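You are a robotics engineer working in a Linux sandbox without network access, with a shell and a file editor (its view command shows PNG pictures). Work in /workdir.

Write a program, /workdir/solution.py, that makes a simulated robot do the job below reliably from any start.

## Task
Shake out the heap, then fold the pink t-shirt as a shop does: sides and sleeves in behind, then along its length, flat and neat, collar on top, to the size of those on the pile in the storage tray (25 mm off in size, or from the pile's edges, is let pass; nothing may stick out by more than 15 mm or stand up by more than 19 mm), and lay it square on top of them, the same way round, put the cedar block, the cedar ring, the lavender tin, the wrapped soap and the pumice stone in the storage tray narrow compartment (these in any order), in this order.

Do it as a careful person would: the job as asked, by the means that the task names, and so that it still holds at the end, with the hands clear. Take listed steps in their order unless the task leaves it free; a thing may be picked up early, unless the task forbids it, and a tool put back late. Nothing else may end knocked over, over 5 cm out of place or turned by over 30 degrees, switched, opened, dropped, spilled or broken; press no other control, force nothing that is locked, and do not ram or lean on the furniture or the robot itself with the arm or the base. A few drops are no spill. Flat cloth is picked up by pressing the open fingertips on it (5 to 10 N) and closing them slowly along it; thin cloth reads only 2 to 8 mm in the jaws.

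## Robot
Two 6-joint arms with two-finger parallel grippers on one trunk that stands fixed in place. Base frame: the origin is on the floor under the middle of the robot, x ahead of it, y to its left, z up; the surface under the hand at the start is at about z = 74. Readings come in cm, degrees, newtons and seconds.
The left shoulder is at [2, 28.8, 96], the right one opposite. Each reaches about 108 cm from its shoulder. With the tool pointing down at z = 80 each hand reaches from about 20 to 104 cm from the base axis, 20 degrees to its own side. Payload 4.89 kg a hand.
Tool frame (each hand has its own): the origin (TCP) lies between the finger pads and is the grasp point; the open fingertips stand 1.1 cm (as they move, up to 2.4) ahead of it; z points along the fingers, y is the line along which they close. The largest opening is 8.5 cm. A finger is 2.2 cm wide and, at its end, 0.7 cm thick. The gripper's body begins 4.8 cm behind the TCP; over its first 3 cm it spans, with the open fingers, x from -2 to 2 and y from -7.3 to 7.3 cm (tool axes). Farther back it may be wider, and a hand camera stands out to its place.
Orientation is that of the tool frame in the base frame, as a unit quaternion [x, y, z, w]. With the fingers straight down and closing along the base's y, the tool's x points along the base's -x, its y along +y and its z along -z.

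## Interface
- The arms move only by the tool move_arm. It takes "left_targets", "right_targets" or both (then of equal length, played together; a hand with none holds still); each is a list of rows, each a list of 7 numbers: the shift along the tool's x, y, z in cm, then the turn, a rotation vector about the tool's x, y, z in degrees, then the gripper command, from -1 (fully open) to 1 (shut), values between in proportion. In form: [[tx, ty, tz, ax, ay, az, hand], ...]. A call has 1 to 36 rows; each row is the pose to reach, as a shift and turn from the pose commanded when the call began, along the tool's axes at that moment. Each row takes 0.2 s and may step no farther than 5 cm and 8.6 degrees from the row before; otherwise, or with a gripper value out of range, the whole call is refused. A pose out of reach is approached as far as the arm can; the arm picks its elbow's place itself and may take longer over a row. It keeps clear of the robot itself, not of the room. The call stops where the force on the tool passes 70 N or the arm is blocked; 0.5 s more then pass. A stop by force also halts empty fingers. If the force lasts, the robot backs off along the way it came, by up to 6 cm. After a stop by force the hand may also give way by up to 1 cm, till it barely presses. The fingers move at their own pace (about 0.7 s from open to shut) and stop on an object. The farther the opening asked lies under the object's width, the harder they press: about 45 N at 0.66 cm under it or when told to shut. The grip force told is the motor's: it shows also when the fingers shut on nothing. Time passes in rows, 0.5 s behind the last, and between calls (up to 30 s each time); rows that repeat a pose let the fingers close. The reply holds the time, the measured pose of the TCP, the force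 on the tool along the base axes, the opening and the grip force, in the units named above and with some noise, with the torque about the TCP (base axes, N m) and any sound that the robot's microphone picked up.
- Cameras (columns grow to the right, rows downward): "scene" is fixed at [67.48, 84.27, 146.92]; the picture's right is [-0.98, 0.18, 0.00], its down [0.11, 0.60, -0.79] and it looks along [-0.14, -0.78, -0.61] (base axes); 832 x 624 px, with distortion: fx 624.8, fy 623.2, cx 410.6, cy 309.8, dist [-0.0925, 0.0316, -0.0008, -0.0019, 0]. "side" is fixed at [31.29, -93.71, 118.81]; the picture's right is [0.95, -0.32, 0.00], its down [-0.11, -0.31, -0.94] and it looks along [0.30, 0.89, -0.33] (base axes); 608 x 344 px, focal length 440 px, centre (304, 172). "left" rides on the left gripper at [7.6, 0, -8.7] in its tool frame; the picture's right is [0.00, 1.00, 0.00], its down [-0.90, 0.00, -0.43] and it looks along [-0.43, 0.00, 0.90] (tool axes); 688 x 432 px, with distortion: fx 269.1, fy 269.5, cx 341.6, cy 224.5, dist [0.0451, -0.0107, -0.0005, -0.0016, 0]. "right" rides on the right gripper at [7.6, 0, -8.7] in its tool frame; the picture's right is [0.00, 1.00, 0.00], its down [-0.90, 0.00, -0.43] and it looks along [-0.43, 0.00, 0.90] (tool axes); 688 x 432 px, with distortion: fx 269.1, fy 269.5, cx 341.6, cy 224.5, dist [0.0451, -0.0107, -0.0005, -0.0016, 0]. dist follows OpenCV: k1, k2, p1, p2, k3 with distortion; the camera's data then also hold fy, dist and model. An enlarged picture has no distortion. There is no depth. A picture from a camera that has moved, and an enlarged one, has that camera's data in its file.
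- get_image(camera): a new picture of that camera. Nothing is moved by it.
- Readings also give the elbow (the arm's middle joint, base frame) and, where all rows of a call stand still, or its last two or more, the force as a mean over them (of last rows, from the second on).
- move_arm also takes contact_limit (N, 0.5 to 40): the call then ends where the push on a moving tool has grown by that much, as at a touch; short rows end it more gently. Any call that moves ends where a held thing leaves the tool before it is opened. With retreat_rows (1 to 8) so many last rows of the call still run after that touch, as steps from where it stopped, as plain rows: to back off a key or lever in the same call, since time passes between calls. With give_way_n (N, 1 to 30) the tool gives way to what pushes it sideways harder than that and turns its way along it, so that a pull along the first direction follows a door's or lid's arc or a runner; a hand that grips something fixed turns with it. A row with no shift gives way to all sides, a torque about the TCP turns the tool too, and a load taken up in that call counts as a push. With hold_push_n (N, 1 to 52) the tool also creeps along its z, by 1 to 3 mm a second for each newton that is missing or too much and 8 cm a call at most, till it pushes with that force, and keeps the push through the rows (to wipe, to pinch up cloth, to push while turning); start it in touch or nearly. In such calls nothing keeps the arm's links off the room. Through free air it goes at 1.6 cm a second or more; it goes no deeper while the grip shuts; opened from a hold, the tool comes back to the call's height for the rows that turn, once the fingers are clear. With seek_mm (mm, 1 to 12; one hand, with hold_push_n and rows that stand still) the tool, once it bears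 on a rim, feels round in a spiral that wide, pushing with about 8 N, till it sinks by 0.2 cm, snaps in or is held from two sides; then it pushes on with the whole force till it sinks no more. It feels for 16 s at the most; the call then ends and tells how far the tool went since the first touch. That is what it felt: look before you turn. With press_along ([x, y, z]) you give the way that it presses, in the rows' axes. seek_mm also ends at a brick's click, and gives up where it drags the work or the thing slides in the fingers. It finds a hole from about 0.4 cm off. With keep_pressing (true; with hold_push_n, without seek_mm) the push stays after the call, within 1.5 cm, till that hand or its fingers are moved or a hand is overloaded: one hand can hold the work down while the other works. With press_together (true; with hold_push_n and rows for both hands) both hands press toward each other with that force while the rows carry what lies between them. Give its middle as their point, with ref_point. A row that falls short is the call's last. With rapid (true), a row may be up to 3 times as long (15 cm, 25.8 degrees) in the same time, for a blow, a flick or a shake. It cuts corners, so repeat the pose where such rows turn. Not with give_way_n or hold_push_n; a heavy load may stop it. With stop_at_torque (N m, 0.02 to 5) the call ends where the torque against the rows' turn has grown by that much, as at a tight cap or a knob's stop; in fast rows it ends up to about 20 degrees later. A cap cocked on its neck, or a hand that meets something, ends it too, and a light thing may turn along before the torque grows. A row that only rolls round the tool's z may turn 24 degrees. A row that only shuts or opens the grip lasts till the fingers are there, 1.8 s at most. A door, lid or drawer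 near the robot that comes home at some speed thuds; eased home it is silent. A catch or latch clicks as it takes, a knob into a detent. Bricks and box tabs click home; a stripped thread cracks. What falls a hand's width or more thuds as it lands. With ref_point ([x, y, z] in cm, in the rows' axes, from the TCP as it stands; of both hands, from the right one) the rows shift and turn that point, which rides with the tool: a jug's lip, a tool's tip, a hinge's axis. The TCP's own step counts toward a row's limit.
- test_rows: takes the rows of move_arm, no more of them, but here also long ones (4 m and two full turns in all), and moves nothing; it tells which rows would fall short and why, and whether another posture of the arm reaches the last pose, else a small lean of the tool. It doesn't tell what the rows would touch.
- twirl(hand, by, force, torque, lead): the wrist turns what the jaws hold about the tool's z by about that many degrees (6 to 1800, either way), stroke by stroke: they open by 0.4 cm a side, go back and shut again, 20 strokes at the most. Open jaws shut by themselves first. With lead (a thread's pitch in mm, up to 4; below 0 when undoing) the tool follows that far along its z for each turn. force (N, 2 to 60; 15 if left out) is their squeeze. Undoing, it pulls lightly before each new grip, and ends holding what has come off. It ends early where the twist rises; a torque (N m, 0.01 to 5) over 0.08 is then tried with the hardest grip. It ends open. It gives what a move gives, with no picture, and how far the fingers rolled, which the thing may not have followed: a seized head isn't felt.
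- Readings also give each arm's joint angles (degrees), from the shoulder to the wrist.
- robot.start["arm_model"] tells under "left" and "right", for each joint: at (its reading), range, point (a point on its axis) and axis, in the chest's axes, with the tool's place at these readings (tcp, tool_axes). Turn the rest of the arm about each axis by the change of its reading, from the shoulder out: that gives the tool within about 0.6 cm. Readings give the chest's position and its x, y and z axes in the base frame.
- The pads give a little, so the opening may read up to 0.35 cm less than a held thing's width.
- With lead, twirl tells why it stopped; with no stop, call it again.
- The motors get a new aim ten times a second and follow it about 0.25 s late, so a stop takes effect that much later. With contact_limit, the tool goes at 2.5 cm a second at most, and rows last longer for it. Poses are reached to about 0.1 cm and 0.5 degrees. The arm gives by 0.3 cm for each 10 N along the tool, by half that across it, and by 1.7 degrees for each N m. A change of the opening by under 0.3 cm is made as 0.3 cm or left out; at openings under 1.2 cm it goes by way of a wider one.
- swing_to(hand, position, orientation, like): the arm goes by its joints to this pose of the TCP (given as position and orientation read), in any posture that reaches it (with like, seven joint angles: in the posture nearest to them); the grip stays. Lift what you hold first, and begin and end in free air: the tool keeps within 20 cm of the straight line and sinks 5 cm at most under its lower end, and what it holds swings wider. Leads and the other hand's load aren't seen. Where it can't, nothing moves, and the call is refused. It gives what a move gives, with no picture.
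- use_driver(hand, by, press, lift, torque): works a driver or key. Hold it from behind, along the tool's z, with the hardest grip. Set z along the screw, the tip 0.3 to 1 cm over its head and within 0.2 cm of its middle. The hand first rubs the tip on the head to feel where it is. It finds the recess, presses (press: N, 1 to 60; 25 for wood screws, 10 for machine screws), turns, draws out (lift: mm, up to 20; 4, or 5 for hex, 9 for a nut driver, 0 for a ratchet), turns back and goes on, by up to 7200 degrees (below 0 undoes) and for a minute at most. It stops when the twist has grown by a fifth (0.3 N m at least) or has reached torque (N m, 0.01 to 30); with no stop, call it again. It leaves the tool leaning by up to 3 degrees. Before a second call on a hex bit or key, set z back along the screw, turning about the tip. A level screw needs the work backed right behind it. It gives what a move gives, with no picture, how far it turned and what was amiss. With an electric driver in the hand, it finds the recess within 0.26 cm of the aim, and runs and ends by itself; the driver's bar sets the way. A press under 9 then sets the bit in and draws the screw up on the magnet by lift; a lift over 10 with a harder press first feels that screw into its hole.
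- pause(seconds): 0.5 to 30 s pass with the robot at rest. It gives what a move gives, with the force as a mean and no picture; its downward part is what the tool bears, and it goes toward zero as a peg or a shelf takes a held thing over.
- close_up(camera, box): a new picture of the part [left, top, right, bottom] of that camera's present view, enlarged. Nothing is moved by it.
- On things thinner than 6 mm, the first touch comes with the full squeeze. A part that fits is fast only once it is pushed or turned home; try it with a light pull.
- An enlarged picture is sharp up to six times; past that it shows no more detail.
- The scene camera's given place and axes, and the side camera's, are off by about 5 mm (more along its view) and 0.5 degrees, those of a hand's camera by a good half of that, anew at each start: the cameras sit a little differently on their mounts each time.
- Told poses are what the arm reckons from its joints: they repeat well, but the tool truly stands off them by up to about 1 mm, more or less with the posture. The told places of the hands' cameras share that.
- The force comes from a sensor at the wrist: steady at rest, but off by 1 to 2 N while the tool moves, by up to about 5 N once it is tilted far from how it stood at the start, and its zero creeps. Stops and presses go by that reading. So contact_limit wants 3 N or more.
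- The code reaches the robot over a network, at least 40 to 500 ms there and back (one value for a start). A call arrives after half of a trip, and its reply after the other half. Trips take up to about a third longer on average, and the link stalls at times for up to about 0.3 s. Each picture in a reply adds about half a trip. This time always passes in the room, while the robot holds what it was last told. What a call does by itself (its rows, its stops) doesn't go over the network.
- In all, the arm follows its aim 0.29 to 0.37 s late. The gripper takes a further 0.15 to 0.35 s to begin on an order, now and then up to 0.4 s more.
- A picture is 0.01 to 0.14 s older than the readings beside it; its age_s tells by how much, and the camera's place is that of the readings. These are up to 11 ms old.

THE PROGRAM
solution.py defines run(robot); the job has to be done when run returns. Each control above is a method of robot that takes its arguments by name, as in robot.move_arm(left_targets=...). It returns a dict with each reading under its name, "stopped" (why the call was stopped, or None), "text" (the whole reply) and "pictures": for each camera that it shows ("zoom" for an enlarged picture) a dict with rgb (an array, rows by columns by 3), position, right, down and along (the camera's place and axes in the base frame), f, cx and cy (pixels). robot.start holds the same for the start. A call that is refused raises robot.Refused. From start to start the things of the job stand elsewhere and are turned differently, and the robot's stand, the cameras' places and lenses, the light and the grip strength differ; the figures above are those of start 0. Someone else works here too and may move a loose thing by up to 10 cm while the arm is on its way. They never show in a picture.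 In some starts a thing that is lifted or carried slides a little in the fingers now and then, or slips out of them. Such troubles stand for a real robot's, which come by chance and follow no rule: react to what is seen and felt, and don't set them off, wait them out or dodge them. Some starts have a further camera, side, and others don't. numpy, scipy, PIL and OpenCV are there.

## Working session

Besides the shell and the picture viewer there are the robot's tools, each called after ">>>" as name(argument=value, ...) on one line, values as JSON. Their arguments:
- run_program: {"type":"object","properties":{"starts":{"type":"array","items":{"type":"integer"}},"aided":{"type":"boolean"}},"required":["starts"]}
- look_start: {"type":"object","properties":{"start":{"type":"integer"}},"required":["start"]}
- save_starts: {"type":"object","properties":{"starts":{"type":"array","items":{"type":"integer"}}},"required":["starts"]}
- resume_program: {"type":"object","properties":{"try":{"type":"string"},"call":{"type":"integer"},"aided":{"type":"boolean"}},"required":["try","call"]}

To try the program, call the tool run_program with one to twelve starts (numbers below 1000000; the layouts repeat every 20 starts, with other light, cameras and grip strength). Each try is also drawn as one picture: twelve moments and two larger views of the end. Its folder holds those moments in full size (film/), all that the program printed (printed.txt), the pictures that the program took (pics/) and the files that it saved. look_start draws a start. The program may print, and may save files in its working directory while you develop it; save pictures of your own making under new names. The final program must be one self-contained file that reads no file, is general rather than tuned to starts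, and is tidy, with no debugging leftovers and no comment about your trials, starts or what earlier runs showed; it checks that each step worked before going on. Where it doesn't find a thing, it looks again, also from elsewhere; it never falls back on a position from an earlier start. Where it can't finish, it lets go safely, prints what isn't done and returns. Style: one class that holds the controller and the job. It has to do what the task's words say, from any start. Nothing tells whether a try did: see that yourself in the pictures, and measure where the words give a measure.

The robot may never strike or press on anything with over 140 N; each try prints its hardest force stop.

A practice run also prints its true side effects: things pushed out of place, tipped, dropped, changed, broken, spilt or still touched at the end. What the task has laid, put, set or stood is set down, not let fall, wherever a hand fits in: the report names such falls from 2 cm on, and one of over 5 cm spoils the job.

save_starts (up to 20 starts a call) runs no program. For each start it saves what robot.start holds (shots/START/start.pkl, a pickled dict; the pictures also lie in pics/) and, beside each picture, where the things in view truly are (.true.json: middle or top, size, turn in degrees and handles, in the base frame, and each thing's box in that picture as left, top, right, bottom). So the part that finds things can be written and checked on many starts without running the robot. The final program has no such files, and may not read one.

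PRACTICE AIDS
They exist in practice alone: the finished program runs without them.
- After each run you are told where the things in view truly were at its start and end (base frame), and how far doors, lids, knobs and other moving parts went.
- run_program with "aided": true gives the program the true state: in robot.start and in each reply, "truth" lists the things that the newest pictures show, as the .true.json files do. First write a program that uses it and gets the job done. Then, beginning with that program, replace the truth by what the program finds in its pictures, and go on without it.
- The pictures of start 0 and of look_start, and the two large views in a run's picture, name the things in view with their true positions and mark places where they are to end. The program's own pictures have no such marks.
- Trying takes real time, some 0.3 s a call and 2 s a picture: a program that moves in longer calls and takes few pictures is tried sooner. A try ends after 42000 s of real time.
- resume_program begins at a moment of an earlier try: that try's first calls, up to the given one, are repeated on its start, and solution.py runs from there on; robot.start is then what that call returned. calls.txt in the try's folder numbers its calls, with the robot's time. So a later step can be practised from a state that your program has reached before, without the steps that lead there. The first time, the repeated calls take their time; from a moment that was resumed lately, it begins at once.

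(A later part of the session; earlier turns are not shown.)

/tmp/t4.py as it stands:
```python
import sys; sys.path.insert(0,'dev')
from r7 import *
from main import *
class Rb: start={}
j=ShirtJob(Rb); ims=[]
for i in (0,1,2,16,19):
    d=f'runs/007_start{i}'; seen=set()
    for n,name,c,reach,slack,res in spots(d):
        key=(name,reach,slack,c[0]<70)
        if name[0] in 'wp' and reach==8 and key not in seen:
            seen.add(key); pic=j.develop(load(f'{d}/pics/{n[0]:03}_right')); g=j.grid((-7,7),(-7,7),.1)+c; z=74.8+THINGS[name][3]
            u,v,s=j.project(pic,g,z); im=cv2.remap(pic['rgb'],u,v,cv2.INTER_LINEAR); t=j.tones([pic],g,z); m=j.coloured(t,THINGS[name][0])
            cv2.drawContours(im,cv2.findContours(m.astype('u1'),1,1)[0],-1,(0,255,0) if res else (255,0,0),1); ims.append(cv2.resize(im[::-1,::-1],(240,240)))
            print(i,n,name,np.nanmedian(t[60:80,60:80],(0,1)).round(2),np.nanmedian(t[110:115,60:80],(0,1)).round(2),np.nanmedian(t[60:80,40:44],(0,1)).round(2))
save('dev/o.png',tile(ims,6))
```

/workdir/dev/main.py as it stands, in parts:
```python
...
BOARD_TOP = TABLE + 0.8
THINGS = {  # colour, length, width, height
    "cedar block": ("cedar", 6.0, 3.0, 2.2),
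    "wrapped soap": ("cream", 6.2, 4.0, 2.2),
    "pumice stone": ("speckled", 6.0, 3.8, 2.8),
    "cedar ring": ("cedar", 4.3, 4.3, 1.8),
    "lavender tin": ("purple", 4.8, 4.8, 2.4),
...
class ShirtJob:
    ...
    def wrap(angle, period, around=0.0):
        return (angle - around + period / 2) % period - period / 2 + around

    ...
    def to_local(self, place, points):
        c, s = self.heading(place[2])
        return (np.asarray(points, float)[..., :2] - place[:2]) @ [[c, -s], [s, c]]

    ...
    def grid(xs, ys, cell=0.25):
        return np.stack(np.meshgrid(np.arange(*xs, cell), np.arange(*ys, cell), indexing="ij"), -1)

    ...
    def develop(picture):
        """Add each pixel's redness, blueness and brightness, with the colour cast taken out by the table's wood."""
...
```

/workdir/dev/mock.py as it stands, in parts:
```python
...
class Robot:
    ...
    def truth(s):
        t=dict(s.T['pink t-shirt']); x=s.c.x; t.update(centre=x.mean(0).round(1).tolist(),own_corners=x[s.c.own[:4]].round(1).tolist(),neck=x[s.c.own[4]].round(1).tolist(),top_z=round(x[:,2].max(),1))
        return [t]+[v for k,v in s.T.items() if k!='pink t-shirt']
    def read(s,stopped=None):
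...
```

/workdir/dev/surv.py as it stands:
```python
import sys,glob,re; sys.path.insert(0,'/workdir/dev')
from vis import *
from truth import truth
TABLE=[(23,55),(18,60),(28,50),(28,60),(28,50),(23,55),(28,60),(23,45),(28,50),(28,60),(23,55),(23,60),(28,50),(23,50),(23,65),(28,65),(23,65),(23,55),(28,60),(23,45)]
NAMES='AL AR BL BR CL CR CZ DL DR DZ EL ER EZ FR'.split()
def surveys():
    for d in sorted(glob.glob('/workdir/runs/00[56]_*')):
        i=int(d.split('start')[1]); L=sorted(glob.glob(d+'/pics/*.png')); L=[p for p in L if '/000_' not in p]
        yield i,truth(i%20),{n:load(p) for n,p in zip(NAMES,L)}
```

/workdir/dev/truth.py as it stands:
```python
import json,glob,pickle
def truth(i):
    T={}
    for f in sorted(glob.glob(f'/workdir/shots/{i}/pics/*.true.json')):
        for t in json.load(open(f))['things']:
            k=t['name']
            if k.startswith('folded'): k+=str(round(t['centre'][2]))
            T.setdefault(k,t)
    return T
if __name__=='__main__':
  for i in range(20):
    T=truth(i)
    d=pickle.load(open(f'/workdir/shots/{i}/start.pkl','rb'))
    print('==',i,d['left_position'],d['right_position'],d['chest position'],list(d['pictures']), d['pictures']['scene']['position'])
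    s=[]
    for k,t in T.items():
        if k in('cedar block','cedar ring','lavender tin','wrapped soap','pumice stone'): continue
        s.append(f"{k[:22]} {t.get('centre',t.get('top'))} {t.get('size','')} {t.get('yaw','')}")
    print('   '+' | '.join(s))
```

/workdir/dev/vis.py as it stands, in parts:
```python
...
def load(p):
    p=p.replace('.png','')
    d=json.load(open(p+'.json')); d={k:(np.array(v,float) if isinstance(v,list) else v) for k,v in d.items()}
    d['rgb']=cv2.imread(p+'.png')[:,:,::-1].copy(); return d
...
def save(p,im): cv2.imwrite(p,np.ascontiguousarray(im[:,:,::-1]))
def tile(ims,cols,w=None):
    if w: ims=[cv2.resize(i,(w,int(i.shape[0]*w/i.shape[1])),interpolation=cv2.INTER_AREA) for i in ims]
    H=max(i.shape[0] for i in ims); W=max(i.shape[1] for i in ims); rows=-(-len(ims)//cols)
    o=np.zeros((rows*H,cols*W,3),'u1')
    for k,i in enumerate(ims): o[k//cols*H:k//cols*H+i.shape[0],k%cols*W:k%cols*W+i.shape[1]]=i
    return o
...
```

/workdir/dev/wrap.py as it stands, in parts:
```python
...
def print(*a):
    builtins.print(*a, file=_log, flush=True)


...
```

View /workdir/dev/o.png

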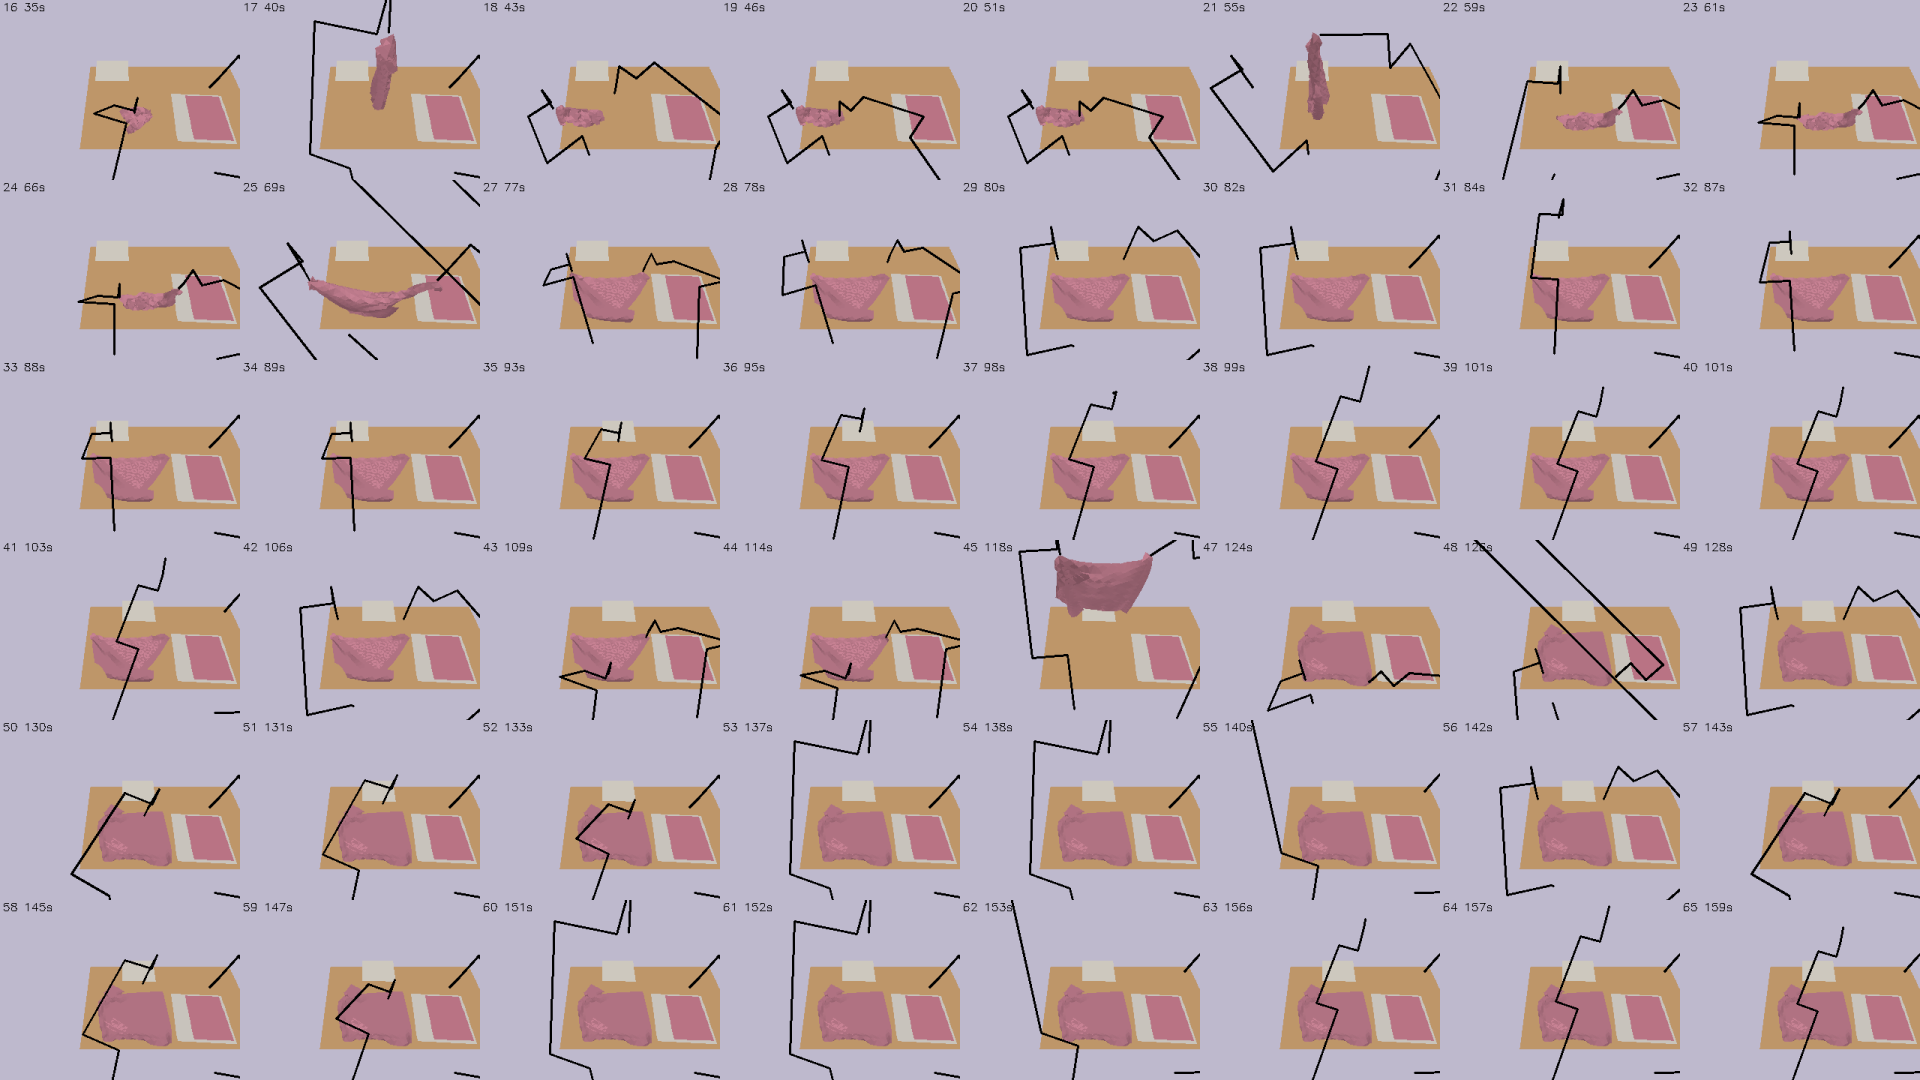

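```bash
cd /workdir; head -20 runs/007_start0/calls.txt | cut -c1-100; ls runs/007_start0/pics/*.png | wc -l; grep -c photo runs/007_start0/log.txt; cat > dev/r7.py <<'E'
import sys,re,glob; sys.path.insert(0,'/workdir/dev')
from vis import *
def pics(d): return [p for p in sorted(glob.glob(d+'/pics/*.png')) if '/000_' not in p]
def spots(d):
    L=open(d+'/log.txt').read().split('\n'); n=-1; P=[p for p in pics(d) if 'left' in p or 'right' in p]
    for k,l in enumerate(L):
        if l.startswith('   photo'): n+=1
        m=re.match(r'> spot_thing \((.*) pic \[(.*) (.*)\] (\S+) (\S+)\)',l)
        if m and n<len(P): yield P[n],m[1],np.array([float(m[2]),float(m[3])]),float(m[4]),float(m[5]),L[k+1] if L[k+1].startswith('< spot') else None
E
sed -i "s|load(f'{d}/pics/{n\[0\]:03}_right')|load(n)|" /tmp/t4.py; python3 /tmp/t4.py
```

```text
1 2.2 s move_arm
2 2.3 s get_image
3 2.5 s get_image
4 4.1 s move_arm
5 4.2 s get_image
6 4.4 s get_image
7 6.3 s move_arm
8 6.4 s get_image
9 8.2 s move_arm
10 8.2 s get_image
11 9.5 s move_arm
12 9.6 s get_image
13 11.9 s move_arm
14 17.1 s move_arm
15 18.9 s move_arm
16 24.5 s move_arm
17 27.2 s move_arm
18 29.4 s move_arm
19 29.6 s get_image
20 30.9 s move_arm
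82
78
0 runs/007_start0/pics/047_right.png wrapped soap [ 0.01 -0.38  5.16] [-0.02  0.1   3.82] [ 0.01 -0.36  5.2 ]
0 runs/007_start0/pics/058_right.png wrapped soap [ 0.07 -0.35  5.25] [ 0.1  -0.11  4.79] [ 0.12 -0.18  4.23]
0 runs/007_start0/pics/114_right.png pumice stone [-0.03  0.05  4.19] [-0.05  0.15  3.87] [-0.03  0.05  4.35]
1 runs/007_start1/pics/047_right.png wrapped soap [ 0.04 -0.19  5.41] [-0.02  0.2   4.31] [ 0.03 -0.13  5.34]
1 runs/007_start1/pics/070_right.png wrapped soap [ 0.07 -0.14  5.48] [ 0.1  -0.03  5.12] [ 0.13 -0.12  4.45]
1 runs/007_start1/pics/074_right.png pumice stone [0.01 0.11 4.73] [-0.02  0.22  4.34] [0.02 0.1  4.91]
1 runs/007_start1/pics/086_right.png pumice stone [0.06 0.06 5.04] [ 0.09 -0.01  5.07] [ 0.12 -0.08  4.43]
2 runs/007_start2/pics/047_right.png wrapped soap [ 0.05 -0.16  5.49] [0.03 0.15 4.46] [ 0.05 -0.13  5.47]
2 runs/007_start2/pics/058_right.png wrapped soap [ 0.08 -0.15  5.45] [ 0.11 -0.04  5.16] [ 0.17 -0.14  4.16]
2 runs/007_start2/pics/063_right.png pumice stone [0.03 0.08 4.81] [-0.01  0.19  4.49] [0.02 0.1  4.73]
2 runs/007_start2/pics/074_right.png pumice stone [0.07 0.06 4.95] [ 0.1  -0.02  5.19] [ 0.14 -0.09  4.17]
2 runs/007_start2/pics/088_right.png pumice stone [ 0.12 -0.07  4.04] [ 0.1  -0.04  5.  ] [ 0.15 -0.04  4.59]
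16 runs/007_start16/pics/047_right.png wrapped soap [ 0.04 -0.17  5.47] [-0.    0.15  4.55] [ 0.03 -0.11  5.48]
16 runs/007_start16/pics/058_right.png wrapped soap [ 0.06 -0.15  5.47] [ 0.1  -0.05  5.24] [ 0.14 -0.09  4.84]
16 runs/007_start16/pics/063_right.png pumice stone [0.03 0.07 4.91] [-0.02  0.18  4.62] [0.03 0.07 5.01]
16 runs/007_start16/pics/077_right.png pumice stone [ 0.3  -0.32  4.27] [0.03 0.07 4.89] [ 0.3  -0.3   4.38]
19 runs/007_start19/pics/047_right.png wrapped soap [ 0.04 -0.15  5.51] [-0.02  0.17  4.64] [ 0.03 -0.11  5.52]
19 runs/007_start19/pics/134_right.png pumice stone [0.03 0.04 5.17] [-0.02  0.19  4.66] [0.03 0.08 4.87]
```

View /workdir/dev/o.png

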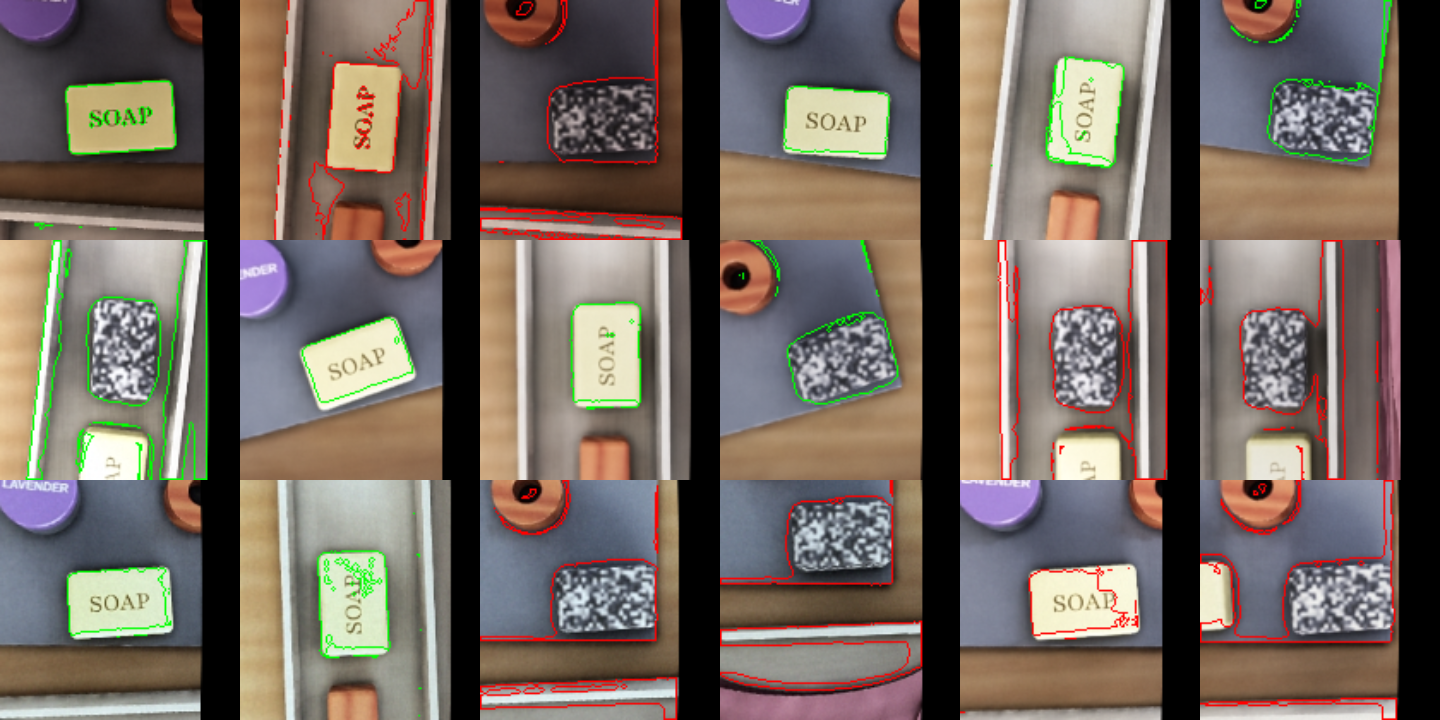

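```bash
cd /workdir; cat > /tmp/t5.py <<'E'
import sys,time; sys.path.insert(0,'dev')
from r7 import *
from surv import surveys,truth
from main import *
class Rb: start={}
class J(ShirtJob):
    @staticmethod
    def likeness(tones, look):
        def ramp(value, none, full):
            return np.clip((value - none) / (full - none), 0, 1)
        red, blue, light = np.moveaxis(tones, -1, 0)
        if look == "cedar":
            like = ramp(red, 0.33, 0.47) * ramp(blue, 0.0, -0.1)
        elif look == "purple":
            like = ramp(blue, 0.2, 0.33) * ramp(red, 0.0, 0.06)
        elif look == "cream":
            like = ramp(blue, -0.04, -0.12) * ramp(red, 0.2, 0.13) * ramp(light - np.nanpercentile(light, 99.5), -0.55, -0.25)
        else:
            grain = np.sqrt(np.maximum(cv2.cornerMinEigenVal(np.nan_to_num(light, nan=4.5), 5), 0))
            like = ramp(grain, G0, G1) * ramp(np.abs(red), 0.22, 0.12)
        return np.nan_to_num(like).astype('f4')
    def spot(self,name,picture,centre,reach):
        look, length, width, height = THINGS[name]
        cell=0.12
        points = self.grid(centre[0] + np.array([-reach, reach]), centre[1] + np.array([-reach, reach]), cell)
        tones = self.tones([picture], points, BOARD_TOP + height)
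        like=self.likeness(tones,look); self.like=like
        window=self.grid((-40,41),(-40,41),1)*cell
        def match(yaw):
            local=np.abs(self.to_local(np.array([0,0,yaw]),window))
            beyond=np.linalg.norm(local,axis=-1)-length/2 if length==width else (local-[length/2,width/2]).max(-1)
            inside,band=np.clip(.5-beyond/cell,0,1),np.clip(.5-(beyond-.8)/cell,0,1)
            if name=='cedar ring': inside=inside*(beyond>-1.4)
            band-=inside
            scores=cv2.filter2D(like,-1,inside/inside.sum()-band/band.sum(),borderType=cv2.BORDER_CONSTANT)
            return scores.max(),*points[np.unravel_index(scores.argmax(),scores.shape)],yaw
        best=max(map(match,np.arange(0,180 if length!=width else 1,10)))
        if length!=width: best=max(map(match,best[3]+np.arange(-6,7,1.5)))
        return best
G0,G1=float(sys.argv[1]),float(sys.argv[2])
j=J(Rb); R={n:[] for n in THINGS}; ims=[]
def test(i,pic,c,reach,tag,names=THINGS):
    T=truth(i%20)
    for n in names:
        b=j.spot(n,pic,c,reach); e=np.array(b[1:3])-T[n]['centre'][:2]; R[n].append((tag,i,b[0],*e,j.wrap(b[3]-T[n]['yaw'],180) if THINGS[n][1]!=THINGS[n][2] else 0))
for i,T,P in surveys():
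    if 'ER' in P: p=j.develop(P['ER']); test(i,p,p['position'][:2],24,'far'); test(i,j.develop(P['BR']),np.array(T['storage tray']['centre'][:2])-[5,0],22,'neg')
for i in (0,1,2,16,19):
    seen=set()
    for f,name,c,reach,slack,res in spots(f'runs/007_start{i}'):
        key=(name,reach,slack,c[0]<70)
        if reach==8 and key not in seen:
            seen.add(key); test(i,j.develop(load(f)),c,8,'near' if c[0]>70 else 'tray',[name]); ims.append((np.dstack([j.like]*3)*255).astype('u1')[::-1,::-1])
for n,L in R.items():
    print(n)
    for tag in('far','near','tray','neg'):
        print('  ',tag,' '.join(f'{r[2]:.2f}'+(f'({r[3]:.1f},{r[4]:.1f},{r[5]:.0f})' if tag in('far','near') else '') for r in L if r[0]==tag))
save('dev/o.png',tile(ims,12))
E
time python3 /tmp/t5.py 0.02 0.05
```

```text
cedar block
   far 0.87(-0.0,-0.4,0) 0.85(0.5,-0.4,1) 0.83(-0.3,-0.1,0) 0.84(0.1,-0.0,0) 0.87(0.3,-0.2,0) 0.87(-0.1,-0.1,0) 0.81(0.4,-0.4,0) 0.82(-0.0,-0.4,-1) 0.86(0.1,-0.1,0)
   near 0.90(0.0,-0.4,0) 0.94(0.5,0.2,1) 0.82(0.3,-0.2,-0) 0.80(-0.3,0.2,-1) 0.81(0.2,-0.2,0)
   tray 0.95 0.73 0.85 0.77 0.89
   neg 0.56 0.58 0.67 0.60 0.59 0.58 0.58 0.54 0.63
wrapped soap
   far 0.95(-0.0,-0.2,-1) 0.93(0.5,-0.1,1) 0.95(-0.1,0.3,0) 0.95(0.1,-0.0,0) 0.94(0.3,0.0,-1) 0.93(-0.2,0.1,-1) 0.91(0.3,-0.1,0) 0.95(-0.0,-0.4,0) 0.93(0.2,0.0,0)
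   near 0.90(-0.1,-0.3,-1) 0.90(0.5,0.2,1) 0.85(0.3,0.1,1) 0.85(-0.3,0.1,-1) 0.89(0.2,-0.2,0)
   tray 0.89 0.87 0.89 0.83
   neg 0.38 0.15 0.31 0.16 0.08 0.18 0.37 0.36 0.18
pumice stone
   far 0.59(-0.4,-0.1,-6) 0.62(0.6,0.4,-8) 0.61(-0.1,0.6,-16) 0.59(0.3,-1.3,-90) 0.58(0.7,-0.9,89) 0.58(-0.0,-0.7,89) 0.62(0.5,0.5,7) 0.58(0.3,-1.3,89) 0.57(0.3,-0.9,89)
   near 0.60(0.3,-1.6,84) 0.68(0.7,0.2,0) 0.68(0.5,0.0,1) 0.66(-0.9,0.3,-6) 0.61(-0.5,-0.2,-4)
   tray 0.63 0.65 0.64 0.63
   neg 0.19 0.18 0.16 0.21 0.17 0.22 0.20 0.13 0.20
cedar ring
   far 0.78(-0.1,-0.3,0) 0.85(0.4,-0.0,0) 0.78(-0.2,0.3,0) 0.77(0.2,-0.0,0) 0.80(0.2,0.1,0) 0.86(-0.4,0.2,0) 0.75(0.1,0.2,0) 0.79(0.0,-0.3,0) 0.81(0.1,0.1,0)
   near 0.85(0.0,-0.4,0) 0.93(0.5,0.0,0) 0.89(0.4,-0.3,0) 0.89(-0.2,0.1,0) 0.72(0.2,-0.2,0)
   tray 0.88 0.92 0.84 0.88 0.86
   neg 0.51 0.28 0.49 0.35 0.40 0.51 0.39 0.47 0.50
lavender tin
   far 0.70(0.0,-0.3,0) 0.69(0.5,-0.2,0) 0.67(-0.2,0.1,0) 0.66(0.2,0.0,0) 0.74(0.1,-0.2,0) 0.75(-0.3,-0.0,0) 0.74(0.1,-0.2,0) 0.64(0.0,-0.2,0) 0.66(-0.0,-0.1,0)
   near 0.75(0.0,-0.4,0) 0.84(0.6,0.1,0) 0.85(0.2,-0.2,0) 0.86(-0.3,0.2,0) 0.73(0.2,-0.2,0)
   tray 0.84 0.86 0.85 0.85 0.82
   neg 0.00 0.00 0.00 0.00 0.10 0.00 0.00 0.00 0.00
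real	0m20.630s
user	0m20.317s
sys	0m0.472s
```

View /workdir/dev/o.png

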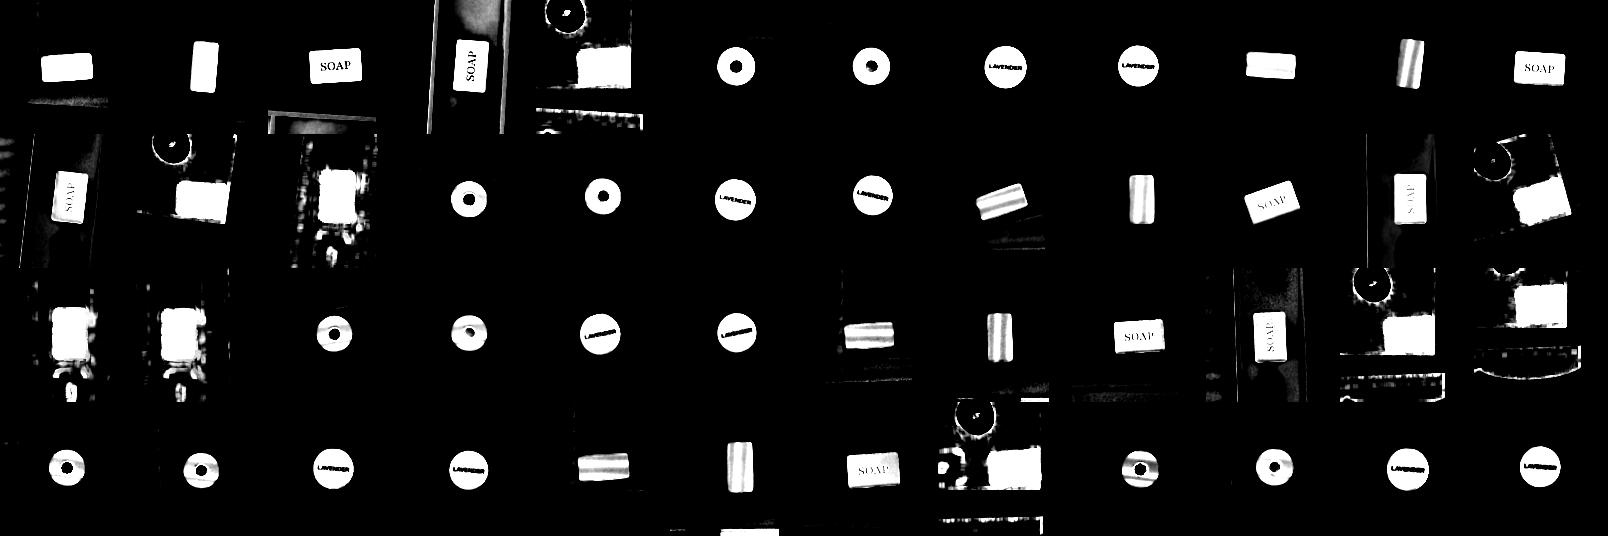

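```bash
cd /workdir; sed -i 's/ramp(red, 0.33, 0.47)/ramp(red, 0.31, 0.42)/; s/self.like=like/like[points[...,0]<X0]=0; self.like=like/; s/^    T=truth(i%20)/    global X0; X0=__import__("surv").TABLE[i%20][0]+1; T=truth(i%20)/' /tmp/t5.py; python3 /tmp/t5.py 0.05 0.11 | sed -n '1,5p;11,20p' | cut -c1-200;  python3 /tmp/t5.py 0.08 0.16 | sed -n 11,15p
```

```text
cedar block
   far 0.85(-0.0,-0.3,0) 0.88(0.5,-0.2,1) 0.85(-0.3,0.0,0) 0.82(0.1,0.1,0) 0.85(0.4,-0.2,0) 0.85(-0.1,-0.1,0) 0.87(0.4,-0.3,0) 0.78(0.1,-0.4,0) 0.83(0.2,-0.1,0)
   near 0.89(0.0,-0.4,0) 0.95(0.5,0.2,1) 0.92(0.2,-0.1,1) 0.90(-0.3,0.2,-1) 0.91(0.2,-0.2,0)
   tray 0.94 0.87 0.93 0.90 0.93
   neg 0.13 0.48 0.16 0.33 0.43 0.20 0.47 0.30 0.32
pumice stone
   far 0.77(-0.0,-0.2,-1) 0.80(0.6,0.2,-2) 0.76(-0.1,0.5,-2) 0.70(0.1,0.0,-2) 0.66(0.4,0.4,-1) 0.75(-0.4,0.5,-2) 0.79(0.4,0.3,-2) 0.70(-0.0,-0.1,-6) 0.74(0.1,0.3,-2)
   near 0.73(0.2,-0.4,-1) 0.83(0.4,0.2,-0) 0.84(0.2,-0.1,-2) 0.80(-0.3,0.3,2) 0.76(0.4,-0.2,3)
   tray 0.84 0.84 0.83 0.76
   neg 0.07 0.04 0.05 0.07 0.05 0.06 0.05 0.03 0.04
cedar ring
   far 0.75(-0.1,-0.3,0) 0.85(0.4,-0.0,0) 0.75(-0.2,0.3,0) 0.79(0.2,-0.0,0) 0.79(0.2,0.1,0) 0.85(-0.4,0.2,0) 0.80(0.1,0.2,0) 0.78(-0.1,-0.3,0) 0.80(0.1,0.1,0)
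   near 0.84(0.0,-0.4,0) 0.94(0.5,0.0,0) 0.92(0.4,-0.3,0) 0.92(-0.2,0.1,0) 0.82(0.2,-0.2,0)
   tray 0.86 0.91 0.87 0.93 0.86
   neg 0.07 0.24 0.08 0.19 0.23 0.11 0.26 0.17 0.19
pumice stone
   far 0.82(-0.1,-0.2,-2) 0.80(0.6,0.2,-2) 0.61(-0.1,0.5,-2) 0.71(0.1,0.0,-2) 0.47(0.3,0.3,-2) 0.78(-0.4,0.5,-2) 0.69(0.4,0.3,-3) 0.62(-0.0,-0.1,-2) 0.70(0.1,0.3,-2)
   near 0.80(0.0,-0.4,-1) 0.88(0.4,0.2,-2) 0.88(0.2,-0.1,-0) 0.87(-0.3,0.3,-1) 0.82(0.2,-0.2,-1)
   tray 0.90 0.88 0.87 0.84
   neg 0.04 0.02 0.02 0.04 0.03 0.04 0.04 0.01 0.02
```

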